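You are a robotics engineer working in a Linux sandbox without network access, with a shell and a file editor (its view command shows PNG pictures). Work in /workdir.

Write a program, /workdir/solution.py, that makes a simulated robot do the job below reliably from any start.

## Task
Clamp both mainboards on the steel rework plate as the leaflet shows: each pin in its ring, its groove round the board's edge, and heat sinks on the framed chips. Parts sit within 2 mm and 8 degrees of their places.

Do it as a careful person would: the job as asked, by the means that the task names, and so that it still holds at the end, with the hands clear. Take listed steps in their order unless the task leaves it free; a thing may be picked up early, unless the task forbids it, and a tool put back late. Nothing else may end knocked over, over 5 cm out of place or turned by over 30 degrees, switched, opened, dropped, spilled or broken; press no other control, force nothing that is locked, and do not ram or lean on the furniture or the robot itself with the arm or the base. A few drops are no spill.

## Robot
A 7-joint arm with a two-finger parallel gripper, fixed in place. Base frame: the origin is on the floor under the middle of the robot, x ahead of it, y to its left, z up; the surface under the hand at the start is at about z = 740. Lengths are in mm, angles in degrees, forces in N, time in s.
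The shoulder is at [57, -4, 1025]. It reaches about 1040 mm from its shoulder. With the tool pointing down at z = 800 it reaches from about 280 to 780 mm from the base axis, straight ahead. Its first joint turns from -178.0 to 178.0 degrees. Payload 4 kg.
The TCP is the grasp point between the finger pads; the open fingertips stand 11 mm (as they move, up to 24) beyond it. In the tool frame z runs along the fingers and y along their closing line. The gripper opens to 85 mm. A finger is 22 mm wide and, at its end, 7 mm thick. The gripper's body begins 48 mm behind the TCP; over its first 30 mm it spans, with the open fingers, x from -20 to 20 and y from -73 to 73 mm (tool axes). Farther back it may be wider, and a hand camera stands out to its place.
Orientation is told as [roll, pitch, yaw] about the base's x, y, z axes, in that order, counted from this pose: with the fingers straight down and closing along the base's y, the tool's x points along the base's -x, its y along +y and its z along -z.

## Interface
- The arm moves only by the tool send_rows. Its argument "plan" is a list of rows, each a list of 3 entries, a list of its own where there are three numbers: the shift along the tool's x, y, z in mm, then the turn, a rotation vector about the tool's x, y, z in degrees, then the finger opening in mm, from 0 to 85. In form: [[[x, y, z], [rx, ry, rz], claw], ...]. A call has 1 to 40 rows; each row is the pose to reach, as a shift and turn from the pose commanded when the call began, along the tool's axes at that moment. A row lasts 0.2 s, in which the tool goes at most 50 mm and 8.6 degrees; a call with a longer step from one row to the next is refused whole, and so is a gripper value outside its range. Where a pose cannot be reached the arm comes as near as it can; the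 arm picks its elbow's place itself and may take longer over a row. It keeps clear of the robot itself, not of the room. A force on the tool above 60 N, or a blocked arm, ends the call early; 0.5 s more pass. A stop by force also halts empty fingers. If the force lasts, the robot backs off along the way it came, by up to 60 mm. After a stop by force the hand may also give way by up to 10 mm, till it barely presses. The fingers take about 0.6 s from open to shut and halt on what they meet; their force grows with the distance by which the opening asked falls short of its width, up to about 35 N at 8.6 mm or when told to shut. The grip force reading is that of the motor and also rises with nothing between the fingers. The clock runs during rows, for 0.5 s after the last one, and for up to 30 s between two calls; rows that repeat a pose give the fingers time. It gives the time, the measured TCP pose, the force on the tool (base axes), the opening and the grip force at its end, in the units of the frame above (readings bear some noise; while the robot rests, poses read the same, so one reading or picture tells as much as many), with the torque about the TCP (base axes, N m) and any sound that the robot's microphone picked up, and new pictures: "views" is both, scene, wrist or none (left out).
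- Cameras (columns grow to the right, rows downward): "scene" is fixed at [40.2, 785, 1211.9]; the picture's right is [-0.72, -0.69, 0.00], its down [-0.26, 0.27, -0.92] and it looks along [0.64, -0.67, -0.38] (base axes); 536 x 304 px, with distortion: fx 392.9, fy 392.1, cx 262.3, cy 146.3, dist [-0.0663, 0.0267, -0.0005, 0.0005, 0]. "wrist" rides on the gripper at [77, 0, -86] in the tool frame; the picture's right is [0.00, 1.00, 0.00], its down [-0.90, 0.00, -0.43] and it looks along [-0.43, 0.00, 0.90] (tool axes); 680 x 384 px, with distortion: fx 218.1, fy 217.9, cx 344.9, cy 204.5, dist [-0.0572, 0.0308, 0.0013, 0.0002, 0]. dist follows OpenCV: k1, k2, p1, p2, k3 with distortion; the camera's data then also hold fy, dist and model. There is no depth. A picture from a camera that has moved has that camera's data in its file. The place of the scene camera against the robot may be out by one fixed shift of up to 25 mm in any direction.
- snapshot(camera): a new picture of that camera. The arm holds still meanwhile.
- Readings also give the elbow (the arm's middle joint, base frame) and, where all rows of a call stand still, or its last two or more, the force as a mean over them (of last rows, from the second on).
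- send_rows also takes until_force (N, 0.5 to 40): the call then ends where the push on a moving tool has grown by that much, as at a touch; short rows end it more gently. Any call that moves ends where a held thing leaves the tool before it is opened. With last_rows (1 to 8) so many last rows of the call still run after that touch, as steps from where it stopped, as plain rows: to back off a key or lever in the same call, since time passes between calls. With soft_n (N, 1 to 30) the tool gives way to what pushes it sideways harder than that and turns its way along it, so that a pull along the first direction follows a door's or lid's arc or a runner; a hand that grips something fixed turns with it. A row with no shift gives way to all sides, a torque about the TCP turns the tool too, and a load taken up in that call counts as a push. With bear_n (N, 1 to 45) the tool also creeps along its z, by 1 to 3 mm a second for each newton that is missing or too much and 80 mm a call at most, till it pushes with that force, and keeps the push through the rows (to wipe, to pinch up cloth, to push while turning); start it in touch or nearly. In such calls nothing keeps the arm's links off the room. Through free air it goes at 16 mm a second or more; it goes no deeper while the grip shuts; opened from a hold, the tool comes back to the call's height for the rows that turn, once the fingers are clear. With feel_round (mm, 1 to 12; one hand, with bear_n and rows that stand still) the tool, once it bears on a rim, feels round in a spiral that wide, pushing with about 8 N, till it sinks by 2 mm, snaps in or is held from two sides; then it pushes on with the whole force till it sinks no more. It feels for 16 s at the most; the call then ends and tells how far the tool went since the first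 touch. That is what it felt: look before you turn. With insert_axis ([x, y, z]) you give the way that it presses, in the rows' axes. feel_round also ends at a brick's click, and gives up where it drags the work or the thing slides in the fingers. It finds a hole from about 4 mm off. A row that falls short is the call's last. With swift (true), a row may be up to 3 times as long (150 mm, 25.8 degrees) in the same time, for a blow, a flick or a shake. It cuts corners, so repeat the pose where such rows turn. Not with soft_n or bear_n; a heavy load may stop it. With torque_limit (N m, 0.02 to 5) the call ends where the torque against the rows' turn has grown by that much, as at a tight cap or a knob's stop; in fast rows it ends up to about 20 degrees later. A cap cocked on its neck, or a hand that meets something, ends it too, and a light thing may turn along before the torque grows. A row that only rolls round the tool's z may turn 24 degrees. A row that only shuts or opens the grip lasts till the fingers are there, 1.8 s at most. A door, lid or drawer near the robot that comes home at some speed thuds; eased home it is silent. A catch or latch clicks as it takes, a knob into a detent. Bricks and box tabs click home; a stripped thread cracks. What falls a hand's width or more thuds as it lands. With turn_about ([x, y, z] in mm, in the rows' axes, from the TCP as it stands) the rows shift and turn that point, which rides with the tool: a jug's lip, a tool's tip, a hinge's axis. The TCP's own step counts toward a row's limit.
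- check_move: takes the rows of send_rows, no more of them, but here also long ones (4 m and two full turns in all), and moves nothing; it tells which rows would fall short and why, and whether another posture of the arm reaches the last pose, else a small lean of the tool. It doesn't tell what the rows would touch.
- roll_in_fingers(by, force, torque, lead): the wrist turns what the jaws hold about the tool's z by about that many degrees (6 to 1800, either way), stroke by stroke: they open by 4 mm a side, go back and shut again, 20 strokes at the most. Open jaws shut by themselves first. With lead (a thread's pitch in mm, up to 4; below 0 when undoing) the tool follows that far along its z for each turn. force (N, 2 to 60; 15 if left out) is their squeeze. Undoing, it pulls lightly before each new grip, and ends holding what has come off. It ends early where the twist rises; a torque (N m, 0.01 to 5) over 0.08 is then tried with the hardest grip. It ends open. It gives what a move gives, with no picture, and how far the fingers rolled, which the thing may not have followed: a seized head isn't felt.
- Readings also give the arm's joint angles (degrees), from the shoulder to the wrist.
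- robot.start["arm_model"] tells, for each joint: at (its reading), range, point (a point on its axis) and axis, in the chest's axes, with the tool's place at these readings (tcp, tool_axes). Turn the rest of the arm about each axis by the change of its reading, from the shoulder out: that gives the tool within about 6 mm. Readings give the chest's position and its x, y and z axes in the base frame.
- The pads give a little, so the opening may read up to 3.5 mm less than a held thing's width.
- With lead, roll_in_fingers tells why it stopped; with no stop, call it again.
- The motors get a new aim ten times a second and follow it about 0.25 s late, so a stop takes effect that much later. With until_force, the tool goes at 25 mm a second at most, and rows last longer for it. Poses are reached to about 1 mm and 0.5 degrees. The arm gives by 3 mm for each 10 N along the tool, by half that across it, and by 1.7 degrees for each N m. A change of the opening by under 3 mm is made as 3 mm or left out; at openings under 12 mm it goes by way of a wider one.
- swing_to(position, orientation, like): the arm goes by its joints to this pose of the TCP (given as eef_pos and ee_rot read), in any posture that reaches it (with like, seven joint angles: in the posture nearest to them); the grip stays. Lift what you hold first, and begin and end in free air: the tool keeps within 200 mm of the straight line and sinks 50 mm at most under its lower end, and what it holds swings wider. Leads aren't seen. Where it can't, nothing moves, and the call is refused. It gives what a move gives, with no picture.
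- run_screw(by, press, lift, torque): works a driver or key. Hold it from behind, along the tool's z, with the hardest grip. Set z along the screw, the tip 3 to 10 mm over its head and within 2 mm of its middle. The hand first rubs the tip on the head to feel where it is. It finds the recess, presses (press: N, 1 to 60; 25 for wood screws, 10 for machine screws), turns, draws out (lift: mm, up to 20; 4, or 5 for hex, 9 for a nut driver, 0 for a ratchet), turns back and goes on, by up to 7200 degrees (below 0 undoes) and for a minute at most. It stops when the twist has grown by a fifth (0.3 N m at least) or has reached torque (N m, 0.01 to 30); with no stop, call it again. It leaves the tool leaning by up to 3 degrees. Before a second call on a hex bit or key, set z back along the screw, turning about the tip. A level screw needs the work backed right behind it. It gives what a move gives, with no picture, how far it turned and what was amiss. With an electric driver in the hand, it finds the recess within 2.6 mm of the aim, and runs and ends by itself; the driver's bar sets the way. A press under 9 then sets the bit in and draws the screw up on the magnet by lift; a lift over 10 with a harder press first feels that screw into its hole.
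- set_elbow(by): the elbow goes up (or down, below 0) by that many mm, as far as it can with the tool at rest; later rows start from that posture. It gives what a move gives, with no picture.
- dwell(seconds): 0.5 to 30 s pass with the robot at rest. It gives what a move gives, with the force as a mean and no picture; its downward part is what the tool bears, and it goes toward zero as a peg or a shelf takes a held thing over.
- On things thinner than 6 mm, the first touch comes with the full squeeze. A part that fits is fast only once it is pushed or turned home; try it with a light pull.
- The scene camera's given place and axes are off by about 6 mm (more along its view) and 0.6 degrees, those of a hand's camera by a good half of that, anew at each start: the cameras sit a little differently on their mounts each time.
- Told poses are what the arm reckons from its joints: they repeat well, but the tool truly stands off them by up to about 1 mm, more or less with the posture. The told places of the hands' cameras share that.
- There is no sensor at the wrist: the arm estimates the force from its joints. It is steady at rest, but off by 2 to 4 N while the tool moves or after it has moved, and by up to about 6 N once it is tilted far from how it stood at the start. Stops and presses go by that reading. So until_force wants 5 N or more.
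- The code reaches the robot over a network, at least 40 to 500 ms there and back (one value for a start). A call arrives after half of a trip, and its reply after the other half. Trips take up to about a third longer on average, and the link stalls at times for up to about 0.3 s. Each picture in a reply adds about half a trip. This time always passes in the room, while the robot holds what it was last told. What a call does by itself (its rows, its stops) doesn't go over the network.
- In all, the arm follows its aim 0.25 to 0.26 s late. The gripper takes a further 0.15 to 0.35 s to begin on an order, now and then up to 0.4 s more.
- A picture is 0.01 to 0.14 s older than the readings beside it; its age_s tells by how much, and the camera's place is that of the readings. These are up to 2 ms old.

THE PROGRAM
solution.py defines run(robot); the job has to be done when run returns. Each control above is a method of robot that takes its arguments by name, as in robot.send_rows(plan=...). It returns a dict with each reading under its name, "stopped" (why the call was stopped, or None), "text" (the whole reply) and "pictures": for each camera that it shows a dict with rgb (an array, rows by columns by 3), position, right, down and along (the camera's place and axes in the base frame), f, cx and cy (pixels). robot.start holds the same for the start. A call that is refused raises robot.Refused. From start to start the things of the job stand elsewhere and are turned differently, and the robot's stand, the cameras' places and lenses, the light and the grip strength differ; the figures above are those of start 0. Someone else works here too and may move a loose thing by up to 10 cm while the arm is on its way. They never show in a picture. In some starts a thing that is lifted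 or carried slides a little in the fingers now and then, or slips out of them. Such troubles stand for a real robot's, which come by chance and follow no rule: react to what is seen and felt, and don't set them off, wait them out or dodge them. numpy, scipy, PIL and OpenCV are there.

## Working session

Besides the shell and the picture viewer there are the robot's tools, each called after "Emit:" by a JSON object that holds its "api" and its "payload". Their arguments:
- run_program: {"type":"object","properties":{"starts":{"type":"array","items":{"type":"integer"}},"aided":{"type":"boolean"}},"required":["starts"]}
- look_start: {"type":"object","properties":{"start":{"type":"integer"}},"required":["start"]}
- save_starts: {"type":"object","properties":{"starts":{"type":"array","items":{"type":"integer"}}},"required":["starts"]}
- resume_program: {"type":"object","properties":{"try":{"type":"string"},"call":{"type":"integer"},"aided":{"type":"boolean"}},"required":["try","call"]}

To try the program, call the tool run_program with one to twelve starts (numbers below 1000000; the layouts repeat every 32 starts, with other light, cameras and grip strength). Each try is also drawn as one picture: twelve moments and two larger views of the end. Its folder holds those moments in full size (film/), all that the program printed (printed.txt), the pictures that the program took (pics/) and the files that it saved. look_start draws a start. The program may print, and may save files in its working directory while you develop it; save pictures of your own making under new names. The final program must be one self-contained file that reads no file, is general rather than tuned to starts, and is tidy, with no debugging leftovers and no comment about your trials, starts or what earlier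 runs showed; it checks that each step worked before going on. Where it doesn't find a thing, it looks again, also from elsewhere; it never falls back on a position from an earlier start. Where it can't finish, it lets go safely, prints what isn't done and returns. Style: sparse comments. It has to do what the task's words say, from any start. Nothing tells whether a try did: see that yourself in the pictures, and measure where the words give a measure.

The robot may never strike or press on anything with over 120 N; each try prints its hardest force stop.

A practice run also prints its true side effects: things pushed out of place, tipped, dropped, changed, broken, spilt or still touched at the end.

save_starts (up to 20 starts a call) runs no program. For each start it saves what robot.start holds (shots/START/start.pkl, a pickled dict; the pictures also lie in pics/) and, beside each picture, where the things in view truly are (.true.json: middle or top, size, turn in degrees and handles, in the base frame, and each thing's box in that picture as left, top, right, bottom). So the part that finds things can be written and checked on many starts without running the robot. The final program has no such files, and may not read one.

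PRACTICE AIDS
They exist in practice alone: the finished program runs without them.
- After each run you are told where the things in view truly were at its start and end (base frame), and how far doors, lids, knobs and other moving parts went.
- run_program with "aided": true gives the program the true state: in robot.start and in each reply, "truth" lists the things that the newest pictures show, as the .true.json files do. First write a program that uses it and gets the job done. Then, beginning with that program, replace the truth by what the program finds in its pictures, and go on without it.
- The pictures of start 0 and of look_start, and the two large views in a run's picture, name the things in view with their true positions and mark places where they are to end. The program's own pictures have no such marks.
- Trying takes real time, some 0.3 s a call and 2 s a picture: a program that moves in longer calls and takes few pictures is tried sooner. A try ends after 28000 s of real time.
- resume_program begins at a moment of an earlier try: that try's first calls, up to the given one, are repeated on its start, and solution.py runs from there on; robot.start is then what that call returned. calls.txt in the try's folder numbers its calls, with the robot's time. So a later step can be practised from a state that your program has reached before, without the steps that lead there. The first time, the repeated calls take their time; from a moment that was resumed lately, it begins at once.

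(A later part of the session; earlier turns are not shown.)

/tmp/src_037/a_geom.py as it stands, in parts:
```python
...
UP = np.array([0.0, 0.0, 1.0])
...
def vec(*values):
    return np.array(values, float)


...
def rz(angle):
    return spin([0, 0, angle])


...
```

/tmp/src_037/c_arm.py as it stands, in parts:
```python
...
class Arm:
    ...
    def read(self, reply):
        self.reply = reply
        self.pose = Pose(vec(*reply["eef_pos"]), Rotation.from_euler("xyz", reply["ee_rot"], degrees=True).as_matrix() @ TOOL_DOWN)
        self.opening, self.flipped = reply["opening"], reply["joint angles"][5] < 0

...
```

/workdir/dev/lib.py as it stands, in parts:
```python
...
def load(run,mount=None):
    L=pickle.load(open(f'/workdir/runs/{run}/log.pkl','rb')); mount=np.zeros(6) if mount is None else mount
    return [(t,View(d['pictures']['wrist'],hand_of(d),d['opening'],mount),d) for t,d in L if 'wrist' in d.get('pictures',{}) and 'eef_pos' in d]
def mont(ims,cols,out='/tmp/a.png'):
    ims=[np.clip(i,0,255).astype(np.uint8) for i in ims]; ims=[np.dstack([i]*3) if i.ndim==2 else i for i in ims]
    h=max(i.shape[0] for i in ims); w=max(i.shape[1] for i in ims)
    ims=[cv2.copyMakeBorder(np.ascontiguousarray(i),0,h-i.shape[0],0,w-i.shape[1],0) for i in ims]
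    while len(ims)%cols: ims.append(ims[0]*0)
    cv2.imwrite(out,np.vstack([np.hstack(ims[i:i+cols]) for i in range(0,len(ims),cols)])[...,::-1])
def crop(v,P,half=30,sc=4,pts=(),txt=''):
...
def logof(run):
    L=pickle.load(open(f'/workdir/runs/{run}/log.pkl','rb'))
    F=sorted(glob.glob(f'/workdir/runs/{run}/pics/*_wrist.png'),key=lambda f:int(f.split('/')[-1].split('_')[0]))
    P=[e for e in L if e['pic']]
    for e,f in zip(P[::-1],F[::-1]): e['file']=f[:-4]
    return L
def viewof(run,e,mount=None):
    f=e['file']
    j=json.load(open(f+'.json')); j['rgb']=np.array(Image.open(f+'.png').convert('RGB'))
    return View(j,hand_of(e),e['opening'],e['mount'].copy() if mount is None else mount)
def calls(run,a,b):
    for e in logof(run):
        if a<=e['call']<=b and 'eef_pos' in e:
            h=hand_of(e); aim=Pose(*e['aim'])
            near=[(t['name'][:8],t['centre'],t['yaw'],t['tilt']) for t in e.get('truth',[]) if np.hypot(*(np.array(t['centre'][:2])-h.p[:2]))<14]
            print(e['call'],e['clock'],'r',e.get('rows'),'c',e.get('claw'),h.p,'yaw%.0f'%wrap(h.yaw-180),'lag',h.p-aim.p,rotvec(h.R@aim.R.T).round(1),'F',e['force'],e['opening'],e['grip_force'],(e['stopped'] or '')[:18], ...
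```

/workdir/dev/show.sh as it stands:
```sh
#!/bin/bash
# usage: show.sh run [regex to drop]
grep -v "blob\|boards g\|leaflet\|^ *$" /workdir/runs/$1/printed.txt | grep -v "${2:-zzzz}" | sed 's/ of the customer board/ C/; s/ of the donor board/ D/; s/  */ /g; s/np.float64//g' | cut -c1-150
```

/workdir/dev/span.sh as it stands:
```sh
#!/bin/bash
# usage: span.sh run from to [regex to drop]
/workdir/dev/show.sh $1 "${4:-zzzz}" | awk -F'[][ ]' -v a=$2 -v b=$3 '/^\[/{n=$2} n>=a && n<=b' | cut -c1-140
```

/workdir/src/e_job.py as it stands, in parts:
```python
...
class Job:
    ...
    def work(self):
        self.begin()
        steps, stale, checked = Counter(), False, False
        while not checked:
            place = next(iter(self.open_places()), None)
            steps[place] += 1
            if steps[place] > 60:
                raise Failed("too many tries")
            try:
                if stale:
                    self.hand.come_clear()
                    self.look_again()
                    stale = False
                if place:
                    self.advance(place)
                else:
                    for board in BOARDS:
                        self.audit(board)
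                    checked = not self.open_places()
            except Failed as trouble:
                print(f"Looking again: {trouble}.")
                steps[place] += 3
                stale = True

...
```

Emit:
{"api": "run_program", "payload": {"starts": [96,88,89,90,92,94,68,65,67,69,70,71]}}

```text
start 96: the program ran to its end; ended at 843 s after 359 calls; force stops 0; side effects: none; picture: runs/039_start96/film.png
truly, at the start (base frame, mm): customer mainboard middle [665.0, 385.0, 756.0], turned -90.0 degrees; donor mainboard middle [665.0, 480.0, 756.0], turned -90.0 degrees; steel rework plate middle [589.0, 157.0, 753.0], turned -2.0 degrees; red clamp pin middle [608.0, 14.0, 754.0], turned 77.0 degrees; red clamp pin middle [714.0, 284.0, 754.0], turned -162.0 degrees; blue clamp pin middle [388.0, 111.0, 748.0], turned 80.0 degrees; blue clamp pin middle [550.0, -100.0, 754.0], turned 57.0 degrees; yellow clamp pin middle [669.0, -106.0, 754.0], turned 39.0 degrees; red clamp pin middle [448.0, 216.0, 754.0], turned 66.0 degrees; red clamp pin middle [739.0, 186.0, 754.0], turned -166.0 degrees; blue clamp pin middle [687.0, 26.0, 754.0], turned -12.0 degrees; blue clamp pin middle [449.0, -46.0, 754.0], turned 128.0 degrees; large heat sink middle [574.0, 348.0, 751.0], turned 165.0 degrees; small heat sink middle [385.0, 252.0, 745.0], turned 176.0 degrees; large heat sink middle [672.0, 536.0, 751.0], turned 78.0 degrees; small heat sink middle [460.0, 288.0, 751.0], turned 142.0 degrees
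truly, at the end (base frame, mm): customer mainboard middle [534.0, 160.0, 758.0], turned -2.0 degrees; donor mainboard middle [646.0, 155.0, 758.0], turned -2.0 degrees; steel rework plate middle [590.0, 158.0, 753.0], turned -2.0 degrees; red clamp pin middle [537.0, 120.0, 760.0], turned 89.0 degrees; red clamp pin middle [639.0, 116.0, 760.0], turned -135.0 degrees; blue clamp pin middle [507.0, 163.0, 760.0], turned 78.0 degrees; blue clamp pin middle [673.0, 160.0, 760.0], turned 55.0 degrees; yellow clamp pin middle [564.0, 174.0, 760.0], turned 37.0 degrees; red clamp pin middle [531.0, 200.0, 760.0], turned 48.0 degrees; red clamp pin middle [653.0, 194.0, 760.0], turned -168.0 degrees; blue clamp pin middle [562.0, 143.0, 760.0], turned -15.0 degrees; blue clamp pin middle [618.0, 156.0, 760.0], turned 140.0 degrees; large heat sink middle [529.0, 175.0, 763.0], turned 178.0 degrees; small heat sink middle [655.0, 176.0, 763.0], turned 179.0 degrees; large heat sink middle [649.0, 139.0, 763.0], turned 178.0 degrees; small heat sink middle [541.0, 140.0, 763.0], turned -3.0 degrees

start 88: the program ran to its end; ended at 678 s after 343 calls; force stops 0; side effects: none; picture: runs/039_start88/film.png
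truly, at the start (base frame, mm): customer mainboard middle [646.0, 294.0, 756.0], turned -89.0 degrees; donor mainboard middle [644.0, 389.0, 756.0], turned -89.0 degrees; steel rework plate middle [558.0, 122.0, 753.0], turned -89.0 degrees; red clamp pin middle [656.0, 12.0, 754.0], turned 150.0 degrees; red clamp pin middle [718.0, 144.0, 754.0], turned -149.0 degrees; blue clamp pin middle [438.0, -97.0, 754.0], turned 157.0 degrees; blue clamp pin middle [593.0, -161.0, 754.0], turned 87.0 degrees; yellow clamp pin middle [613.0, -237.0, 748.0], turned 85.0 degrees; red clamp pin middle [429.0, 101.0, 754.0], turned -8.0 degrees; red clamp pin middle [692.0, -49.0, 754.0], turned 44.0 degrees; blue clamp pin middle [661.0, 112.0, 754.0], turned -95.0 degrees; blue clamp pin middle [443.0, -229.0, 748.0], turned -67.0 degrees; large heat sink middle [576.0, 279.0, 751.0], turned -78.0 degrees; small heat sink middle [452.0, 1.0, 751.0], turned -8.0 degrees; large heat sink middle [554.0, 446.0, 751.0], turned -89.0 degrees; small heat sink middle [456.0, 146.0, 751.0], turned -52.0 degrees
truly, at the end (base frame, mm): customer mainboard middle [556.0, 175.0, 758.0], turned -88.0 degrees; donor mainboard middle [561.0, 64.0, 758.0], turned -88.0 degrees; steel rework plate middle [558.0, 119.0, 753.0], turned -88.0 degrees; red clamp pin middle [600.0, 59.0, 760.0], turned 152.0 degrees; red clamp pin middle [596.0, 182.0, 760.0], turned -87.0 degrees; blue clamp pin middle [557.0, 202.0, 760.0], turned 174.0 degrees; blue clamp pin middle [568.0, 37.0, 760.0], turned -111.0 degrees; yellow clamp pin middle [573.0, 148.0, 760.0], turned 118.0 degrees; red clamp pin middle [517.0, 168.0, 760.0], turned 8.0 degrees; red clamp pin middle [521.0, 67.0, 760.0],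 turned 92.0 degrees; blue clamp pin middle [542.0, 147.0, 760.0], turned -93.0 degrees; blue clamp pin middle [560.0, 92.0, 760.0], turned 25.0 degrees; large heat sink middle [570.0, 182.0, 763.0], turned -88.0 degrees; small heat sink middle [582.0, 56.0, 763.0], turned 92.0 degrees; large heat sink middle [545.0, 59.0, 763.0], turned -88.0 degrees; small heat sink middle [536.0, 166.0, 763.0], turned -88.0 degrees

start 89: the program ran to its end; ended at 1715 s after 835 calls; force stops 0; side effects: none; picture: runs/039_start89/film.png
truly, at the start (base frame, mm): customer mainboard middle [665.0, 235.0, 756.0], turned -90.0 degrees; donor mainboard middle [665.0, 330.0, 756.0], turned -90.0 degrees; steel rework plate middle [575.0, 65.0, 753.0], turned -90.0 degrees; red clamp pin middle [708.0, 129.0, 754.0], turned 122.0 degrees; red clamp pin middle [710.0, 76.0, 754.0], turned 58.0 degrees; blue clamp pin middle [471.0, -171.0, 754.0], turned 178.0 degrees; blue clamp pin middle [678.0, -164.0, 754.0], turned -128.0 degrees; yellow clamp pin middle [574.0, -245.0, 754.0], turned -90.0 degrees; red clamp pin middle [453.0, 83.0, 754.0], turned 42.0 degrees; red clamp pin middle [718.0, 30.0, 754.0], turned 16.0 degrees; blue clamp pin middle [581.0, -115.0, 754.0], turned -121.0 degrees; blue clamp pin middle [465.0, -92.0, 754.0], turned 127.0 degrees; large heat sink middle [676.0, 39.0, 751.0], turned -84.0 degrees; small heat sink middle [430.0, -19.0, 745.0], turned 124.0 degrees; large heat sink middle [545.0, 380.0, 751.0], turned -112.0 degrees; small heat sink middle [396.0, 96.0, 745.0], turned 138.0 degrees
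truly, at the end (base frame, mm): customer mainboard middle [569.0, 235.0, 758.0], turned -97.0 degrees; donor mainboard middle [554.0, 122.0, 757.0], turned -98.0 degrees; steel rework plate middle [562.0, 180.0, 753.0], turned -97.0 degrees; red clamp pin middle [608.0, 236.0, 760.0], turned 115.0 degrees; red clamp pin middle [710.0, 79.0, 754.0], turned 58.0 degrees; blue clamp pin middle [557.0, 92.0, 760.0], turned 82.0 degrees; blue clamp pin middle [564.0, -74.0, 754.0], turned 112.0 degrees; yellow clamp pin middle [581.0, 205.0, 760.0], turned -67.0 degrees; red clamp pin middle [529.0, 235.0, 760.0], turned 64.0 degrees; red clamp pin middle [596.0, 113.0, 760.0], turned 10.0 degrees; blue clamp pin middle [574.0, 262.0, 760.0], turned -113.0 degrees; blue clamp pin middle [549.0, 210.0, 760.0], turned 135.0 degrees; large heat sink middle [676.0, 42.0, 751.0], turned -84.0 degrees; small heat sink middle [430.0, -19.0, 745.0], turned 124.0 degrees; large heat sink middle [545.0, 383.0, 751.0], turned -112.0 degrees; small heat sink middle [396.0, 96.0, 745.0], turned 138.0 degrees

start 90: the program ran to its end; ended at 674 s after 313 calls; force stops 0; side effects: none; picture: runs/039_start90/film.png
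truly, at the start (base frame, mm): customer mainboard middle [658.0, 197.0, 756.0], turned -89.0 degrees; donor mainboard middle [656.0, 292.0, 756.0], turned -89.0 degrees; steel rework plate middle [571.0, 25.0, 753.0], turned -89.0 degrees; red clamp pin middle [673.0, 135.0, 754.0], turned 117.0 degrees; red clamp pin middle [710.0, -97.0, 754.0], turned -24.0 degrees; blue clamp pin middle [455.0, 166.0, 754.0], turned 40.0 degrees; blue clamp pin middle [725.0, -218.0, 754.0], turned 139.0 degrees; yellow clamp pin middle [668.0, -242.0, 754.0], turned -115.0 degrees; red clamp pin middle [481.0, -125.0, 754.0], turned -164.0 degrees; red clamp pin middle [625.0, -135.0, 754.0], turned 97.0 degrees; blue clamp pin middle [727.0, 51.0, 754.0], turned 29.0 degrees; blue clamp pin middle [526.0, -165.0, 754.0], turned -73.0 degrees; large heat sink middle [748.0, 177.0, 748.0], turned 177.0 degrees; small heat sink middle [482.0, 310.0, 751.0], turned 109.0 degrees; large heat sink middle [730.0, 270.0, 751.0], turned -10.0 degrees; small heat sink middle [459.0, 349.0, 751.0], turned 73.0 degrees
truly, at the end (base frame, mm): customer mainboard middle [571.0, 82.0, 758.0], turned -89.0 degrees; donor mainboard middle [573.0, -30.0, 758.0], turned -89.0 degrees; steel rework plate middle [572.0, 26.0, 753.0], turned -89.0 degrees; red clamp pin middle [611.0, 88.0, 760.0], turned 103.0 degrees; red clamp pin middle [533.0, -25.0, 760.0], turned -7.0 degrees; blue clamp pin middle [556.0, 53.0, 760.0], turned -49.0 degrees; blue clamp pin middle [572.0, -2.0, 760.0], turned -130.0 degrees; yellow clamp pin middle [587.0, 54.0, 760.0], turned -99.0 degrees; red clamp pin middle [532.0, 77.0, 760.0], turned -104.0 degrees; red clamp pin middle [612.0, -35.0, 760.0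], turned 113.0 degrees; blue clamp pin middle [573.0, 109.0, 760.0], turned 28.0 degrees; blue clamp pin middle [579.0, -57.0, 760.0], turned 78.0 degrees; large heat sink middle [587.0, 89.0, 763.0], turned 91.0 degrees; small heat sink middle [552.0, 74.0, 763.0], turned 90.0 degrees; large heat sink middle [557.0, -34.0, 763.0], turned -89.0 degrees; small heat sink middle [594.0, -37.0, 763.0], turned 91.0 degrees

start 92: the program ran to its end; ended at 812 s after 342 calls; force stops 0; side effects: none; picture: runs/039_start92/film.png
truly, at the start (base frame, mm): customer mainboard middle [667.0, 273.0, 756.0], turned -90.0 degrees; donor mainboard middle [666.0, 368.0, 756.0], turned -90.0 degrees; steel rework plate middle [579.0, 102.0, 753.0], turned -90.0 degrees; red clamp pin middle [630.0, -82.0, 754.0], turned -126.0 degrees; red clamp pin middle [677.0, 105.0, 754.0], turned 178.0 degrees; blue clamp pin middle [468.0, -208.0, 754.0], turned 132.0 degrees; blue clamp pin middle [692.0, -205.0, 754.0], turned -69.0 degrees; yellow clamp pin middle [630.0, -141.0, 754.0], turned 17.0 degrees; red clamp pin middle [519.0, -89.0, 754.0], turned -44.0 degrees; red clamp pin middle [674.0, 34.0, 754.0], turned -26.0 degrees; blue clamp pin middle [702.0, -25.0, 754.0], turned 160.0 degrees; blue clamp pin middle [488.0, -135.0, 754.0], turned -107.0 degrees; large heat sink middle [696.0, 198.0, 751.0], turned -33.0 degrees; small heat sink middle [354.0, 132.0, 745.0], turned 169.0 degrees; large heat sink middle [636.0, 447.0, 750.0], turned -118.0 degrees; small heat sink middle [526.0, 397.0, 751.0], turned 22.0 degrees
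truly, at the end (base frame, mm): customer mainboard middle [580.0, 148.0, 758.0], turned -92.0 degrees; donor mainboard middle [577.0, 36.0, 758.0], turned -92.0 degrees; steel rework plate middle [579.0, 92.0, 753.0], turned -92.0 degrees; red clamp pin middle [616.0, 30.0, 760.0], turned -88.0 degrees; red clamp pin middle [620.0, 152.0, 760.0], turned -154.0 degrees; blue clamp pin middle [577.0, 64.0, 760.0], turned -140.0 degrees; blue clamp pin middle [582.0, 9.0, 760.0], turned 79.0 degrees; yellow clamp pin middle [595.0, 119.0, 760.0], turned 33.0 degrees; red clamp pin middle [538.0, 43.0, 760.0], turned -1.0 degrees; red clamp pin middle [540.0, 144.0, 760.0], turned 2.0 degrees; blue clamp pin middle [564.0, 120.0, 760.0], turned 174.0 degrees; blue clamp pin middle [584.0, 175.0, 760.0], turned -79.0 degrees; large heat sink middle [595.0, 153.0, 763.0], turned -93.0 degrees; small heat sink middle [597.0, 28.0, 763.0], turned -91.0 degrees; large heat sink middle [561.0, 33.0, 763.0], turned -92.0 degrees; small heat sink middle [560.0, 141.0, 763.0], turned -94.0 degrees

start 94: the program ran to its end; ended at 633 s after 310 calls; force stops 0; side effects: none; picture: runs/039_start94/film.png
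truly, at the start (base frame, mm): customer mainboard middle [765.0, 185.0, 756.0], turned -90.0 degrees; donor mainboard middle [765.0, 280.0, 756.0], turned -90.0 degrees; steel rework plate middle [675.0, 15.0, 753.0], turned -90.0 degrees; red clamp pin middle [768.0, -85.0, 754.0], turned 171.0 degrees; red clamp pin middle [789.0, -192.0, 754.0], turned 109.0 degrees; blue clamp pin middle [525.0, 76.0, 748.0], turned 64.0 degrees; blue clamp pin middle [740.0, -240.0, 754.0], turned -94.0 degrees; yellow clamp pin middle [794.0, -319.0, 754.0], turned 74.0 degrees; red clamp pin middle [548.0, -227.0, 754.0], turned -11.0 degrees; red clamp pin middle [709.0, -189.0, 754.0], turned 11.0 degrees; blue clamp pin middle [665.0, -164.0, 754.0], turned 131.0 degrees; blue clamp pin middle [567.0, 43.0, 754.0], turned 47.0 degrees; large heat sink middle [699.0, 162.0, 751.0], turned 174.0 degrees; small heat sink middle [542.0, -142.0, 751.0], turned 68.0 degrees; large heat sink middle [694.0, 302.0, 751.0], turned -42.0 degrees; small heat sink middle [620.0, 190.0, 751.0], turned -97.0 degrees
truly, at the end (base frame, mm): customer mainboard middle [668.0, 72.0, 758.0], turned -89.0 degrees; donor mainboard middle [670.0, -40.0, 758.0], turned -89.0 degrees; steel rework plate middle [669.0, 16.0, 753.0], turned -89.0 degrees; red clamp pin middle [708.0, 78.0, 760.0], turned -142.0 degrees; red clamp pin middle [709.0, -45.0, 760.0], turned 124.0 degrees; blue clamp pin middle [670.0, 99.0, 760.0], turned 36.0 degrees; blue clamp pin middle [670.0, -12.0, 760.0], turned -92.0 degrees; yellow clamp pin middle [685.0, 44.0, 760.0], turned -165.0 degrees; red clamp pin middle [630.0, -35.0, 760.0], turned 20.0 degrees; red clamp pin middle [629.0, 67.0, 760.0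], turned 72.0 degrees; blue clamp pin middle [677.0, -67.0, 760.0], turned -93.0 degrees; blue clamp pin middle [652.0, 43.0, 760.0], turned 33.0 degrees; large heat sink middle [683.0, 78.0, 763.0], turned 91.0 degrees; small heat sink middle [691.0, -48.0, 763.0], turned 93.0 degrees; large heat sink middle [654.0, -44.0, 763.0], turned -89.0 degrees; small heat sink middle [648.0, 63.0, 763.0], turned -89.0 degrees

start 68: the program ran to its end; ended at 936 s after 358 calls; force stops 0; side effects: none; picture: runs/039_start68/film.png
truly, at the start (base frame, mm): customer mainboard middle [654.0, 225.0, 756.0], turned -89.0 degrees; donor mainboard middle [653.0, 320.0, 756.0], turned -89.0 degrees; steel rework plate middle [566.0, 54.0, 753.0], turned -89.0 degrees; red clamp pin middle [748.0, -23.0, 747.0], turned -86.0 degrees; red clamp pin middle [696.0, -145.0, 754.0], turned -100.0 degrees; blue clamp pin middle [475.0, 67.0, 754.0], turned 71.0 degrees; blue clamp pin middle [551.0, -196.0, 754.0], turned 145.0 degrees; yellow clamp pin middle [679.0, -270.0, 754.0], turned -40.0 degrees; red clamp pin middle [455.0, 5.0, 754.0], turned -31.0 degrees; red clamp pin middle [675.0, 1.0, 754.0], turned 125.0 degrees; blue clamp pin middle [711.0, 151.0, 754.0], turned -169.0 degrees; blue clamp pin middle [442.0, -174.0, 754.0], turned 136.0 degrees; large heat sink middle [685.0, 114.0, 751.0], turned -58.0 degrees; small heat sink middle [415.0, 325.0, 745.0], turned -9.0 degrees; large heat sink middle [558.0, 373.0, 751.0], turned -171.0 degrees; small heat sink middle [453.0, 300.0, 751.0], turned 48.0 degrees
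truly, at the end (base frame, mm): customer mainboard middle [566.0, 110.0, 758.0], turned -90.0 degrees; donor mainboard middle [567.0, -2.0, 758.0], turned -89.0 degrees; steel rework plate middle [566.0, 54.0, 753.0], turned -89.0 degrees; red clamp pin middle [607.0, -7.0, 760.0], turned -52.0 degrees; red clamp pin middle [527.0, 2.0, 760.0], turned -85.0 degrees; blue clamp pin middle [550.0, 83.0, 760.0], turned 56.0 degrees; blue clamp pin middle [574.0, -29.0, 760.0], turned -65.0 degrees; yellow clamp pin middle [582.0, 83.0, 760.0], turned -9.0 degrees; red clamp pin middle [526.0, 105.0, 760.0], turned 0.0 degrees; red clamp pin middle [605.0, 116.0, 760.0], turned 156.0 degrees; blue clamp pin middle [567.0, 137.0, 760.0], turned -168.0 degrees; blue clamp pin middle [567.0, 26.0, 760.0], turned -133.0 degrees; large heat sink middle [581.0, 116.0, 763.0], turned -90.0 degrees; small heat sink middle [588.0, -9.0, 763.0], turned -89.0 degrees; large heat sink middle [551.0, -6.0, 763.0], turned -90.0 degrees; small heat sink middle [546.0, 102.0, 763.0], turned -89.0 degrees

start 65: the program ran to its end; ended at 866 s after 345 calls; force stops 0; side effects: none; picture: runs/039_start65/film.png
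truly, at the start (base frame, mm): customer mainboard middle [712.0, 209.0, 756.0], turned -91.0 degrees; donor mainboard middle [713.0, 304.0, 756.0], turned -91.0 degrees; steel rework plate middle [631.0, 72.0, 753.0], turned -15.0 degrees; red clamp pin middle [798.0, 157.0, 747.0], turned -91.0 degrees; red clamp pin middle [689.0, -85.0, 754.0], turned 23.0 degrees; blue clamp pin middle [520.0, -269.0, 754.0], turned 45.0 degrees; blue clamp pin middle [647.0, -265.0, 754.0], turned -95.0 degrees; yellow clamp pin middle [760.0, -251.0, 754.0], turned 40.0 degrees; red clamp pin middle [466.0, -198.0, 747.0], turned 87.0 degrees; red clamp pin middle [711.0, -155.0, 754.0], turned -118.0 degrees; blue clamp pin middle [611.0, -115.0, 754.0], turned 69.0 degrees; blue clamp pin middle [572.0, -119.0, 754.0], turned 73.0 degrees; large heat sink middle [599.0, -72.0, 751.0], turned -45.0 degrees; small heat sink middle [561.0, 236.0, 751.0], turned -85.0 degrees; large heat sink middle [719.0, 368.0, 751.0], turned 150.0 degrees; small heat sink middle [496.0, 235.0, 751.0], turned 143.0 degrees
truly, at the end (base frame, mm): customer mainboard middle [578.0, 86.0, 758.0], turned -15.0 degrees; donor mainboard middle [686.0, 57.0, 758.0], turned -15.0 degrees; steel rework plate middle [633.0, 71.0, 753.0], turned -15.0 degrees; red clamp pin middle [584.0, 125.0, 760.0], turned 154.0 degrees; red clamp pin middle [573.0, 46.0, 760.0], turned 24.0 degrees; blue clamp pin middle [659.0, 64.0, 760.0], turned 75.0 degrees; yellow clamp pin middle [610.0, 94.0, 760.0], turned 25.0 degrees; red clamp pin middle [671.0, 20.0, 760.0], turned 121.0 degrees; red clamp pin middle [702.0, 93.0, 760.0], turned -100.0 degrees; blue clamp pin middle [602.0, 63.0, 760.0],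 turned 54.0 degrees; blue clamp pin middle [552.0, 94.0, 760.0], turned 88.0 degrees; large heat sink middle [576.0, 101.0, 763.0], turned -15.0 degrees; small heat sink middle [581.0, 64.0, 763.0], turned 164.0 degrees; large heat sink middle [686.0, 40.0, 763.0], turned 165.0 degrees; small heat sink middle [699.0, 75.0, 763.0], turned 166.0 degrees; teal work board middle [635.0, 40.0, 747.0], turned -91.0 degrees

start 67: the program ran to its end; ended at 667 s after 295 calls; force stops 0; side effects: none; picture: runs/039_start67/film.png
truly, at the start (base frame, mm): customer mainboard middle [715.0, 235.0, 756.0], turned -90.0 degrees; donor mainboard middle [715.0, 330.0, 756.0], turned -90.0 degrees; steel rework plate middle [625.0, 65.0, 753.0], turned -90.0 degrees; red clamp pin middle [722.0, 98.0, 754.0], turned -27.0 degrees; red clamp pin middle [762.0, -22.0, 754.0], turned 153.0 degrees; blue clamp pin middle [585.0, -221.0, 754.0], turned 31.0 degrees; blue clamp pin middle [704.0, -270.0, 754.0], turned 150.0 degrees; yellow clamp pin middle [778.0, -239.0, 754.0], turned 31.0 degrees; red clamp pin middle [455.0, 123.0, 748.0], turned -22.0 degrees; red clamp pin middle [773.0, 92.0, 754.0], turned 135.0 degrees; blue clamp pin middle [748.0, 150.0, 754.0], turned 101.0 degrees; blue clamp pin middle [514.0, 7.0, 754.0], turned 178.0 degrees; large heat sink middle [718.0, 64.0, 751.0], turned 16.0 degrees; small heat sink middle [504.0, 76.0, 751.0], turned -11.0 degrees; large heat sink middle [804.0, 331.0, 745.0], turned 114.0 degrees; small heat sink middle [500.0, 285.0, 751.0], turned 28.0 degrees
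truly, at the end (base frame, mm): customer mainboard middle [626.0, 121.0, 758.0], turned -90.0 degrees; donor mainboard middle [626.0, 9.0, 758.0], turned -90.0 degrees; steel rework plate middle [626.0, 65.0, 753.0], turned -90.0 degrees; red clamp pin middle [665.0, 127.0, 760.0], turned -57.0 degrees; red clamp pin middle [666.0, 4.0, 760.0], turned 154.0 degrees; blue clamp pin middle [632.0, -18.0, 760.0], turned -179.0 degrees; blue clamp pin middle [626.0, 38.0, 760.0], turned -119.0 degrees; yellow clamp pin middle [642.0, 93.0, 760.0], turned 0.0 degrees; red clamp pin middle [586.0, 117.0, 760.0], turned -1.0 degrees; red clamp pin middle [587.0, 14.0, 760.0], turned 120.0 degrees; blue clamp pin middle [628.0, 149.0, 760.0], turned 101.0 degrees; blue clamp pin middle [611.0, 93.0, 760.0], turned 178.0 degrees; large heat sink middle [641.0, 127.0, 763.0], turned -91.0 degrees; small heat sink middle [606.0, 113.0, 763.0], turned -92.0 degrees; large heat sink middle [611.0, 5.0, 763.0], turned 90.0 degrees; small heat sink middle [648.0, 2.0, 763.0], turned 91.0 degrees

start 69: the program ran to its end; ended at 593 s after 282 calls; force stops 0; side effects: none; picture: runs/039_start69/film.png
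truly, at the start (base frame, mm): customer mainboard middle [765.0, 185.0, 756.0], turned -90.0 degrees; donor mainboard middle [765.0, 280.0, 756.0], turned -90.0 degrees; steel rework plate middle [675.0, 15.0, 753.0], turned -90.0 degrees; red clamp pin middle [645.0, -185.0, 754.0], turned 38.0 degrees; red clamp pin middle [797.0, -65.0, 754.0], turned -107.0 degrees; blue clamp pin middle [599.0, 193.0, 754.0], turned -170.0 degrees; blue clamp pin middle [696.0, -289.0, 754.0], turned -65.0 degrees; yellow clamp pin middle [711.0, -239.0, 754.0], turned -178.0 degrees; red clamp pin middle [543.0, -204.0, 754.0], turned 116.0 degrees; red clamp pin middle [763.0, -149.0, 754.0], turned 176.0 degrees; blue clamp pin middle [778.0, -97.0, 754.0], turned 40.0 degrees; blue clamp pin middle [576.0, -230.0, 754.0], turned -13.0 degrees; large heat sink middle [698.0, 173.0, 751.0], turned 178.0 degrees; small heat sink middle [528.0, 75.0, 745.0], turned -82.0 degrees; large heat sink middle [661.0, 348.0, 751.0], turned 15.0 degrees; small heat sink middle [584.0, 85.0, 751.0], turned 1.0 degrees
truly, at the end (base frame, mm): customer mainboard middle [674.0, 71.0, 758.0], turned -91.0 degrees; donor mainboard middle [674.0, -40.0, 758.0], turned -90.0 degrees; steel rework plate middle [675.0, 15.0, 753.0], turned -90.0 degrees; red clamp pin middle [714.0, -47.0, 760.0], turned 53.0 degrees; red clamp pin middle [714.0, 77.0, 760.0], turned -92.0 degrees; blue clamp pin middle [659.0, 43.0, 760.0], turned 100.0 degrees; blue clamp pin middle [675.0, -13.0, 760.0], turned 25.0 degrees; yellow clamp pin middle [691.0, 43.0, 760.0], turned -163.0 degrees; red clamp pin middle [635.0, -35.0, 760.0], turned 146.0 degrees; red clamp pin middle [635.0, 67.0, 760.0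], turned -139.0 degrees; blue clamp pin middle [677.0, 98.0, 760.0], turned 24.0 degrees; blue clamp pin middle [681.0, -68.0, 760.0], turned 137.0 degrees; large heat sink middle [689.0, 77.0, 763.0], turned 89.0 degrees; small heat sink middle [695.0, -48.0, 763.0], turned -89.0 degrees; large heat sink middle [658.0, -44.0, 763.0], turned 90.0 degrees; small heat sink middle [654.0, 63.0, 763.0], turned -91.0 degrees

start 70: the program ran to its end; ended at 808 s after 367 calls; force stops 0; side effects: none; picture: runs/039_start70/film.png
truly, at the start (base frame, mm): customer mainboard middle [665.0, 285.0, 756.0], turned -90.0 degrees; donor mainboard middle [665.0, 380.0, 756.0], turned -90.0 degrees; steel rework plate middle [575.0, 115.0, 753.0], turned -90.0 degrees; red clamp pin middle [671.0, 151.0, 754.0], turned -157.0 degrees; red clamp pin middle [718.0, 153.0, 754.0], turned 13.0 degrees; blue clamp pin middle [427.0, -51.0, 748.0], turned 36.0 degrees; blue clamp pin middle [665.0, -219.0, 754.0], turned 41.0 degrees; yellow clamp pin middle [603.0, -173.0, 754.0], turned -135.0 degrees; red clamp pin middle [452.0, -238.0, 747.0], turned 2.0 degrees; red clamp pin middle [757.0, -47.0, 747.0], turned 89.0 degrees; blue clamp pin middle [694.0, -102.0, 754.0], turned 179.0 degrees; blue clamp pin middle [458.0, 139.0, 754.0], turned 158.0 degrees; large heat sink middle [605.0, 338.0, 751.0], turned -86.0 degrees; small heat sink middle [479.0, 404.0, 751.0], turned 1.0 degrees; large heat sink middle [674.0, 448.0, 751.0], turned 34.0 degrees; small heat sink middle [521.0, 270.0, 751.0], turned 39.0 degrees
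truly, at the end (base frame, mm): customer mainboard middle [576.0, 165.0, 758.0], turned -91.0 degrees; donor mainboard middle [573.0, 53.0, 758.0], turned -91.0 degrees; steel rework plate middle [574.0, 109.0, 753.0], turned -91.0 degrees; red clamp pin middle [615.0, 170.0, 760.0], turned -137.0 degrees; red clamp pin middle [536.0, 162.0, 760.0], turned 34.0 degrees; blue clamp pin middle [579.0, 193.0, 760.0], turned 49.0 degrees; blue clamp pin middle [574.0, 82.0, 760.0], turned 130.0 degrees; yellow clamp pin middle [591.0, 137.0, 760.0], turned -106.0 degrees; red clamp pin middle [534.0, 60.0, 760.0], turned 157.0 degrees; red clamp pin middle [613.0, 47.0, 760.0], turned 79.0 degrees; blue clamp pin middle [579.0, 26.0, 760.0], turned -48.0 degrees; blue clamp pin middle [559.0, 137.0, 760.0], turned 142.0 degrees; large heat sink middle [591.0, 171.0, 763.0], turned -90.0 degrees; small heat sink middle [593.0, 45.0, 763.0], turned 89.0 degrees; large heat sink middle [557.0, 50.0, 763.0], turned 89.0 degrees; small heat sink middle [556.0, 158.0, 763.0], turned -91.0 degrees

start 71: the program ran to its end; ended at 890 s after 392 calls; force stops 0; side effects: none; picture: runs/039_start71/film.png
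truly, at the start (base frame, mm): customer mainboard middle [665.0, 285.0, 756.0], turned -90.0 degrees; donor mainboard middle [665.0, 380.0, 756.0], turned -90.0 degrees; steel rework plate middle [556.0, 112.0, 753.0], turned -76.0 degrees; red clamp pin middle [731.0, -24.0, 754.0], turned 92.0 degrees; red clamp pin middle [698.0, 205.0, 754.0], turned 47.0 degrees; blue clamp pin middle [494.0, -119.0, 754.0], turned 81.0 degrees; blue clamp pin middle [585.0, -130.0, 754.0], turned -131.0 degrees; yellow clamp pin middle [716.0, -200.0, 754.0], turned 84.0 degrees; red clamp pin middle [441.0, -44.0, 754.0], turned 54.0 degrees; red clamp pin middle [682.0, 29.0, 754.0], turned -42.0 degrees; blue clamp pin middle [716.0, 172.0, 754.0], turned -63.0 degrees; blue clamp pin middle [492.0, -223.0, 754.0], turned -112.0 degrees; large heat sink middle [723.0, 99.0, 751.0], turned -84.0 degrees; small heat sink middle [362.0, 241.0, 745.0], turned -31.0 degrees; large heat sink middle [671.0, 445.0, 751.0], turned 104.0 degrees; small heat sink middle [493.0, 396.0, 751.0], turned -85.0 degrees
truly, at the end (base frame, mm): customer mainboard middle [542.0, 167.0, 758.0], turned -76.0 degrees; donor mainboard middle [569.0, 58.0, 758.0], turned -76.0 degrees; steel rework plate middle [556.0, 112.0, 753.0], turned -76.0 degrees; red clamp pin middle [530.0, 54.0, 760.0], turned 167.0 degrees; red clamp pin middle [579.0, 181.0, 760.0], turned 47.0 degrees; blue clamp pin middle [537.0, 194.0, 760.0], turned 110.0 degrees; blue clamp pin middle [582.0, 33.0, 760.0], turned 23.0 degrees; yellow clamp pin middle [564.0, 143.0, 760.0], turned 103.0 degrees; red clamp pin middle [505.0, 153.0, 760.0], turned 113.0 degrees; red clamp pin middle [610.0, 62.0, 760.0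], turned -28.0 degrees; blue clamp pin middle [534.0, 135.0, 760.0], turned -64.0 degrees; blue clamp pin middle [563.0, 86.0, 760.0], turned -8.0 degrees; large heat sink middle [555.0, 176.0, 763.0], turned 104.0 degrees; small heat sink middle [525.0, 154.0, 763.0], turned -77.0 degrees; large heat sink middle [555.0, 51.0, 763.0], turned 104.0 degrees; small heat sink middle [592.0, 56.0, 763.0], turned -75.0 degrees
```

```bash
cd /workdir && for d in runs/039_*; do n=$(basename $d); echo "## $n: $(dev/show.sh $n | grep "Looking\|STOP\|AMISS\|TROUBLE\|Stopped\|Both\|UNWIND\|SOUND\|slide\|NUDGE\|Error\|withdraw" | sed 's/^\[\([0-9]*\) [0-9]*\]/\1/; s/Looking again: //; s/stopped in row [0-9]*: //; s/Both boards.*/DONE/' | cut -c1-42 | head -22 | tr '\n' '|')"; done
```

```text
## 039_start65: no red pin is where one was seen.|DONE|
## 039_start67: 66 AMISS yellow pin C|69 NUDGE [2.26 0.37 0.11]|DONE|
## 039_start68: no copper sink is where one was seen.|318 STOP the held thing left the tool; the|a part slipped out of the fingers.|DONE|
## 039_start69: no copper sink is where one was seen.|DONE|
## 039_start70: no copper sink is where one was seen.|326 AMISS red pin D|329 NUDGE [ 1.57 -0.52 0.08]|339 AMISS red pin D|342 NUDGE [ 1.82 -0.52 0.02]|352 AMISS red pin D|355 NUDGE [ 3.68 0.13 -0.1 ]|DONE|
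## 039_start71: 201 STOP the held thing left the tool; the|a part slipped out of the fingers.|313 STOP the held thing left the tool; the|a part slipped out of the fingers.|no part is in sight for the small heat sin|DONE|
## 039_start88: 223 AMISS red pin C|226 NUDGE [ 1.46 0.24 -0.05]|236 AMISS blue pin C|236 AMISS red pin C|254 NUDGE [3.57 1.03 0.08]|309 AMISS red pin C|313 AMISS red pin D|316 NUDGE [ 1.7 -0.13 -0.13]|329 NUDGE [ 0.99 -0.5 -0.02]|DONE|
## 039_start89: 168 AMISS blue pin D|171 NUDGE [ 5.5 0.37 -0.01]|198 AMISS blue pin D|201 NUDGE [ 1.42 -0.36 -0.06]|210 AMISS donor board|210 AMISS blue pin D|210 AMISS blue pin D|210 AMISS red pin D|231 AMISS donor board|231 AMISS blue pin D|236 NUDGE [7.59 0.21 0. ]|248 AMISS donor board|248 AMISS blue pin D|268 AMISS donor board|268 AMISS blue pin D|289 AMISS donor board|289 AMISS blue pin D|294 NUDGE [7.13 0.22 0. ]|306 AMISS donor board|306 AMISS blue pin D|327 AMISS donor board|327 AMISS blue pin D|
## 039_start90: 82 AMISS yellow pin C|85 NUDGE [ 1.44 0.31 -0.02]|217 STOP the held thing left the tool; the|a part slipped out of the fingers.|DONE|
## 039_start92: 183 AMISS red pin D|186 NUDGE [ 4.22 -0.04 0.21]|214 AMISS red pin D|217 NUDGE [ 3.4 0.11 -0.01]|no copper sink is where one was seen.|the fingers did not close on the part as p|DONE|
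## 039_start94: 239 AMISS blue pin C|276 AMISS red pin D|279 NUDGE [ 3.35 -1.33 0.03]|DONE|
## 039_start96: 23 STOP the held thing left the tool; the |a part slipped out of the fingers.|30 slide [ 0. 0. 13.58] [450. 328.5 747.38|a board met something as it was pushed.|43 slide [ 0. 0. 13.58] [450. 328.5 747.38|no grey board is where one was seen.|62 slide [ 0. 0. 19.39] [450. 412.5 747.38|a board met something as it was pushed.|78 slide [ 0. 0. 13.58] [450. 364.5 747.38|no grey board is where one was seen.|DONE|
```

```bash
cd /workdir && dev/span.sh 039_start89 154 232 "plate moved \[ *-*0\.[0-9]* *-*0\.\|held share\|upright\|blob\|in sight" | cut -c1-115 | sed 's/gauge in hand/g/' | awk '!/audit/ || !s[$0]++' | head -90
```

```text
[154 345] g [-1.28 0.17 0. ] error [ 6.57 -0.17 27.75] [-0.2 0. -0.19]
[157 350] feel 1.55 0.25 [0.8, -0.4, 4.1]
[159 353] feel 0.25 0.25 [0.8, -0.2, 5.0]
[159 353] g [0.23 0.25 0.4 ] error [ 8.47 -0.77 -0. ] [-0.2 0. -0.3]
[161 356] g [-0.73 0.19 1.29] error [ 0.09 -0.53 0. ] [-0.2 0. -0.32]
[166 365] audit donor board [ 0.47 -0.28 0.11] [-0.06 -0.19 -0.25] share 0.88
[166 365] audit blue pin D [0.85 0.09 0.02] [0. 0. 0.] share 1.00
[166 365] audit blue pin D [5.53 0.37 0.02] [ 0. -0. 0.] share 1.00
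[168 368] audit donor board [ 0.46 -0.32 0.16] [ 0.03 -0.19 -0.2 ] share 0.87
[168 368] audit blue pin D [0.87 0.08 0.08] [0. 0. 0.] share 1.00
[168 368] audit blue pin D [5.5 0.37 0.06] [0. 0. 0.] share 1.00
[168 368] AMISS blue pin D
[168 368] == blue pin D blue 15.0 [574.92 41.8 759.67] True
[168 368] plan [-0. 0. 26.35] yaw 90 12 8
[171 375] gripped 14.7 18.1 [-0.4 -0.22 -0.08]
[171 375] NUDGE [ 5.5 0.37 -0.01]
[172 376] g [-0.01 0.56 -0.19] error [5.55 0.44 0. ] [-0.1 0.1 0.31]
[174 378] plate moved [-2.73 -0.43 0.24] [-0.06 -0.01 0.1 ] share [0.95]
[174 378] g [1.43 0.08 0.04] error [ 1.54 -1.24 -0. ] [-0.1 0.1 -0.28]
[175 380] g [-0.39 0.29 0.38] error [ 1.38 -0.24 -0. ] [-0.1 0.1 -0.29]
[180 388] audit donor board [ 0.67 -0.48 -0.04] [-0.23 -0.03 -0.08] share 0.87
[180 388] audit blue pin D [ 0.91 0.02 -0. ] [-0. 0. 0.] share 1.00
[180 388] audit blue pin D [ 1.33 -0.35 0.03] [-0. 0. -0.] share 1.00
[180 388] == red pin D red 15.0 [717.62 30.1 753.68] False
[182 392] == red pin D red 15.0 [717.95 29.14 753.68] True
[182 392] plan [-0. 0. 24.85] yaw -0 12 8
[185 398] gripped 14.7 18.3 [ 0.15 0.34 -0.07]
[187 401] g [0.47 0.96 0. ] error [ 7.77 -1.22 28.04] [ 0. -0. -0.25]
[190 407] feel 0.14 0.14 [-1.5, 1.0, 5.8]
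[190 407] g [-0.04 0.01 0.35] error [ 7.75 -0.23 -0. ] [ 0. -0. -0.26]
[192 410] g [-0.19 -0.06 -0.13] error [ 0.38 0.54 -0. ] [ 0. -0. -0.35]
[196 416] audit donor board [ 0.6 -0.53 0.12] [ 0.14 -0.39 -0.12] share 0.86
[196 416] audit blue pin D [0.77 0.15 0.18] [0. 0. 0.] share 1.00
[196 416] audit blue pin D [ 1.42 -0.35 0.05] [ 0. -0. -0.] share 0.98
[196 416] audit red pin D [0.73 0.37 0.1 ] [ 0. -0. 0.] share 1.00
[198 420] audit donor board [ 0.61 -0.56 0.13] [ 0.27 -0.35 -0.01] share 0.83
[198 420] audit blue pin D [0.79 0.14 0.18] [0. 0. 0.] share 1.00
[198 420] audit blue pin D [ 1.42 -0.36 0.07] [ 0. -0. -0.] share 0.99
[198 420] audit red pin D [0.75 0.33 0.15] [ 0. -0. 0.] share 1.00
[198 420] AMISS blue pin D
[198 420] == blue pin D blue 15.0 [575.2 40.09 759.62] True
[198 420] plan [-0. 0. 26.35] yaw 90 12 8
[201 427] gripped 14.7 18.9 [ 0.41 -0.2 -0.04]
[201 427] NUDGE [ 1.42 -0.36 -0.06]
[202 428] g [-0.05 0.35 -0.26] error [ 1.49 -0.2 -0. ] [-0. -0.3 -0.18]
[204 431] g [-0.37 0.26 0.29] error [-2.1 -0.6 0. ] [-0. -0.2 -0.34]
[208 438] audit donor board [ 2.32 -0.46 -0.47] [-0.08 -0.12 -0.94] share 0.88
[208 438] audit blue pin D [ 3.11 0.31 -0.03] [-0. -0. 0.] share 1.00
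[208 438] audit blue pin D [-2.03 -0.8 -0. ] [-0. 0. -0.] share 1.00
[208 438] audit red pin D [ 3.32 -0.79 0.03] [0. 0. 0.] share 1.00
[210 442] audit donor board [ 2.3 -0.46 -0.43] [ 0.1 -0.1 -0.82] share 0.85
[210 442] audit blue pin D [ 3.15 0.32 -0.01] [ 0. -0. 0.] share 1.00
[210 442] audit blue pin D [-2.07 -0.83 0.07] [-0. 0. 0.] share 1.00
[210 442] audit red pin D [ 3.33 -0.8 0.04] [ 0. -0. 0.] share 1.00
[210 442] AMISS donor board
[210 442] AMISS blue pin D
[210 442] AMISS blue pin D
[210 442] AMISS red pin D
[210 442] == blue pin D blue 15.0 [581.38 -18.24 759.67] True
[210 442] plan [ 0. 0. 26.35] yaw 0 12 8
[213 447] gripped 15.0 18.7 [-0.08 1.26 -0.58]
[216 453] plate moved [3.23 1.04 0.22] [-0.06 -0. -0.63] share [0.64]
[216 453] g [-2.24 0.44 0.01] error [ 6.92 0.07 27.47] [-0.1 -0.2 0.71]
[219 459] feel 0.56 -0.04 [1.3, -0.5, 3.3]
[219 459] plate moved [ 1.42 0.68 -0.05] [-0.03 0.01 -0.79] share [0.5 0.51]
[219 459] g [0.47 0.03 0.25] error [ 5.86 0.71 -0. ] [-0.1 -0.2 0.99]
[221 464] plate moved [-1.75 -0.9 0. ] [-0.02 -0.03 0.79] share [0.57]
[221 464] g [ 0.02 -0.23 0.2 ] error [4.29 0.07 0. ] [-0.1 -0.4 -0.89]
[222 466] g [0.42 0.33 0.72] error [ 2.34 0.08 -0. ] [ 0.2 -0.4 -0.19]
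[223 468] g [0.04 0.13 0.02] error [ 2.22 0.05 -0. ] [ 0.2 -0.3 -0.11]
[224 470] g [ 0.01 -0.12 0.14] error [ 2.21 -0.01 -0. ] [ 0.2 -0.3 -0.1]
[229 478] audit donor board [ 2.29 -0.36 -0.29] [-0.08 0.01 -0.94] share 0.83
[229 478] audit blue pin D [ 0.19 0.24 -0.15] [ 0. -0. -0.] share 0.21
[231 482] audit donor board [ 2.3 -0.35 -0.3 ] [-0.09 -0.07 -0.88] share 0.76
[231 482] audit blue pin D [ 0.2 1.28 -0.17] [-0. -0. -0.] share 0.14
[231 482] AMISS donor board
[231 482] AMISS blue pin D
[231 482] == blue pin D blue 15.0 [580.76 -17.54 759.68] False
```

```bash
cd /workdir && python3 - <<'E'
exec(open('dev/lib.py').read())
calls('039_start89',161,175)
calls('039_start89',199,207)
E
```

```text
161 356.1 r 8 c 10.0 [575.6  38.2 785.5] yaw-90 lag [0.49 0.28 1.  ] [-0.  -0.2 -0.3] F [1.6, -1.2, -0.7] 14.7 18.3  []
162 357.0 r 1 c 10.0 [575.4  38.2 786.5] yaw-90 lag [-0.2  0.   1. ] [-0.  -0.2 -0.3] F [0.7, -0.5, 0.0] 14.7 18.5  
163 358.4 r 2 c 23.0 [575.4  38.2 786.5] yaw-90 lag [-0.2  0.   1. ] [ 0.  -0.2  0.2] F [0.9, -1.5, -0.2] 22.8 0.0  
164 359.5 r 3 c 23.0 [576.2  37.9 804.5] yaw-90 lag [ 0.67 -0.3   0.77] [ 0.  -0.2  0.2] F [0.8, -0.1, -1.3] 22.8 0.0  
165 362.9 r 14 c 85.0 [541.3 -44.1 808.4] yaw180 lag [0.02 0.59 0.72] [-0.1  0.2 -0.2] F [1.0, 0.4, 1.1] 85.0 0.1  []
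166 364.6 r 5 c 85.0 [540.5  85.6 807.8] yaw180 lag [-0.26  0.4   0.12] [-0.  -0.2 -0.2] F [2.9, 1.0, 0.7] 85.0 0.1  []
167 366.4 r 5 c 85.0 [558.2 -10.2 807.9] yaw180 lag [-0.07 -0.33  0.22] [-0.  -0.1 -0.2] F [0.0, 0.3, 0.9] 85.0 0.0  []
168 367.9 r 4 c 85.0 [558.8  50.4 807.8] yaw180 lag [0.41 0.23 0.12] [-0.  -0.2 -0.2] F [1.0, 0.5, 1.6] 85.0 0.1  []
169 371.6 r 14 c 27.0 [574.8  42.1 804.3] yaw-90 lag [-0.12  0.3   0.27] [ 0.  -0.1  0.3] F [0.3, -0.3, 1.4] 26.9 0.1  []
170 373.5 r 6 c 27.0 [575.3  41.4 786.1] yaw-90 lag [ 0.38 -0.4   0.08] [-0.1 -0.1  0.3] F [2.3, -0.5, 1.8] 26.9 0.1  
171 375.1 r 2 c 10.0 [574.7  41.4 786.1] yaw-90 lag [-0.22 -0.4   0.08] [-0.1 -0.1  0.3] F [1.8, -1.3, 1.2] 14.7 18.1  
172 375.9 r 1 c 10.0 [574.6  41.4 786.1] yaw-90 lag [-0.26 -0.3   0.06] [-0.1 -0.1  0.2] F [1.9, -1.3, 1.2] 14.7 18.7  []
173 376.8 r 1 c 10.0 [574.6  41.4 786.1] yaw-90 lag [-0.26 -0.3   0.06] [-0.1 -0.1  0.2] F [1.9, -1.2, 1.2] 14.7 18.2  
174 378.1 r 6 c 10.0 [575.8  38.7 786.2] yaw-90 lag [0.72 2.39 0.16] [-0.1 -0.1 -0.2] F [0.4, -0.5, 0.5] 14.7 18.6 stopped in row 4:  []
175 379.6 r 4 c 10.0 [574.7  38.7 786.5] yaw-90 lag [0.09 1.09 0.46] [-0.1 -0.1 -0.3] F [0.4, 0.1, 0.7] 14.7 19.1  []
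199 423.6 r 14 c 27.0 [574.8  40.  804.3] yaw-90 lag [-0.4  -0.09  0.27] [-0.1 -0.2 -0.1] F [0.5, -0.6, 0.8] 27.3 0.1  []
200 425.4 r 6 c 27.0 [575.2  40.6 785.8] yaw-90 lag [-0.    0.51 -0.16] [-0.2 -0.2 -0.1] F [0.7, 0.4, 1.1] 27.3 0.0  
201 427.0 r 2 c 10.0 [575.   40.5 786. ] yaw-90 lag [-0.2   0.41  0.04] [ 0.3 -0.  -0.2] F [0.0, 1.4, 0.5] 14.7 18.9  
202 427.8 r 1 c 10.0 [575.   40.5 786. ] yaw-90 lag [-0.15  0.31  0.03] [ 0.2 -0.  -0.1] F [0.1, 1.5, 0.5] 14.7 18.8  []
203 428.8 r 1 c 10.0 [575.   40.5 786. ] yaw-90 lag [-0.15  0.31  0.03] [ 0.2 -0.  -0.1] F [0.0, 1.5, 0.5] 14.7 17.9  
204 430.7 r 4 c 10.0 [575.6  37.9 786.1] yaw-90 lag [ 0.8  -1.75  0.13] [ 0.2 -0.  -0.3] F [0.6, 2.0, 1.4] 14.7 18.4 stopped in row 4:  []
205 432.2 r 2 c 23.0 [575.6  37.9 786.2] yaw-90 lag [0.  0.  0.1] [0. 0. 0.] F [1.3, 1.4, 0.9] 22.8 0.0  
206 433.4 r 3 c 23.0 [575.7  37.9 804. ] yaw-90 lag [ 0.1  -0.    0.25] [ 0. -0. -0.] F [0.2, -0.7, 1.3] 22.8 0.1  
207 436.8 r 14 c 85.0 [541.5 -41.7 808. ] yaw-180 lag [0.22 0.26 0.32] [ 0.3 -0.2  0.1] F [0.8, -1.0, 1.8] 85.0 0.1  []
```

```bash
cd /workdir && python3 - <<'E'
exec(open('dev/lib.py').read())
ims=[]
def rings(P,spec): return [np.array([P+rz(a)@[r,0,0]+h*UP for a in range(0,360,12)]) for r,h in spec]
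r='037_start80'
for e in logof(r):
    if e['pic'] and e['call'] in (96,97):
        v=viewof(r,e); P=vec(709.74,-13.8,753.9-8)
        ims.append(crop(v,P+8*UP,32,7,txt=str(e['call'])))
        ims.append(crop(v,P+8*UP,32,7,pts=rings(P,[(7.5,0),(7.5,2),(7.5,10)])))
mont(ims,2)
E
python3 - <<'E'
import json,glob
f=sorted(glob.glob('/workdir/shots/0/pics/*true.json'))[0]
for t in json.load(open(f))[:40] if isinstance(json.load(open(f)),list) else json.load(open(f)).get('things',[]):
    if 'pin' in t['name'] or 'board' in t['name']: print({k:v for k,v in t.items() if k!='box'}); 
E
```

```text
{'name': 'customer mainboard', 'centre': [665.0, 385.0, 756.0], 'size': [46.0, 70.0, 3.0], 'yaw': -90.0, 'tilt': 0, 'foot_top_z': [754.0, 757.0]}
{'name': 'donor mainboard', 'centre': [665.0, 480.0, 756.0], 'size': [46.0, 70.0, 3.0], 'yaw': -90.0, 'tilt': 0, 'foot_top_z': [754.0, 757.0]}
{'name': 'red clamp pin', 'centre': [608.0, 14.0, 754.0], 'size': [15.0, 15.0, 16.0], 'yaw': 77.0, 'tilt': 0, 'foot_top_z': [746.0, 762.0]}
{'name': 'red clamp pin', 'centre': [714.0, 284.0, 754.0], 'size': [15.0, 15.0, 16.0], 'yaw': -162.0, 'tilt': 0, 'foot_top_z': [746.0, 762.0]}
{'name': 'blue clamp pin', 'centre': [388.0, 111.0, 748.0], 'size': [15.0, 15.0, 16.0], 'yaw': 80.0, 'tilt': 0, 'foot_top_z': [740.0, 756.0]}
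{'name': 'blue clamp pin', 'centre': [550.0, -100.0, 754.0], 'size': [15.0, 15.0, 16.0], 'yaw': 57.0, 'tilt': 0, 'foot_top_z': [746.0, 762.0]}
{'name': 'yellow clamp pin', 'centre': [669.0, -106.0, 754.0], 'size': [15.0, 15.0, 16.0], 'yaw': 39.0, 'tilt': 0, 'foot_top_z': [746.0, 762.0]}
{'name': 'red clamp pin', 'centre': [448.0, 216.0, 754.0], 'size': [15.0, 15.0, 16.0], 'yaw': 66.0, 'tilt': 0, 'foot_top_z': [746.0, 762.0]}
{'name': 'red clamp pin', 'centre': [739.0, 186.0, 754.0], 'size': [15.0, 15.0, 16.0], 'yaw': -166.0, 'tilt': 0, 'foot_top_z': [746.0, 762.0]}
{'name': 'blue clamp pin', 'centre': [687.0, 26.0, 754.0], 'size': [15.0, 15.0, 16.0], 'yaw': -12.0, 'tilt': 0, 'foot_top_z': [746.0, 762.0]}
{'name': 'blue clamp pin', 'centre': [449.0, -46.0, 754.0], 'size': [15.0, 15.0, 16.0], 'yaw': 128.0, 'tilt': 0, 'foot_top_z': [746.0, 762.0]}
```

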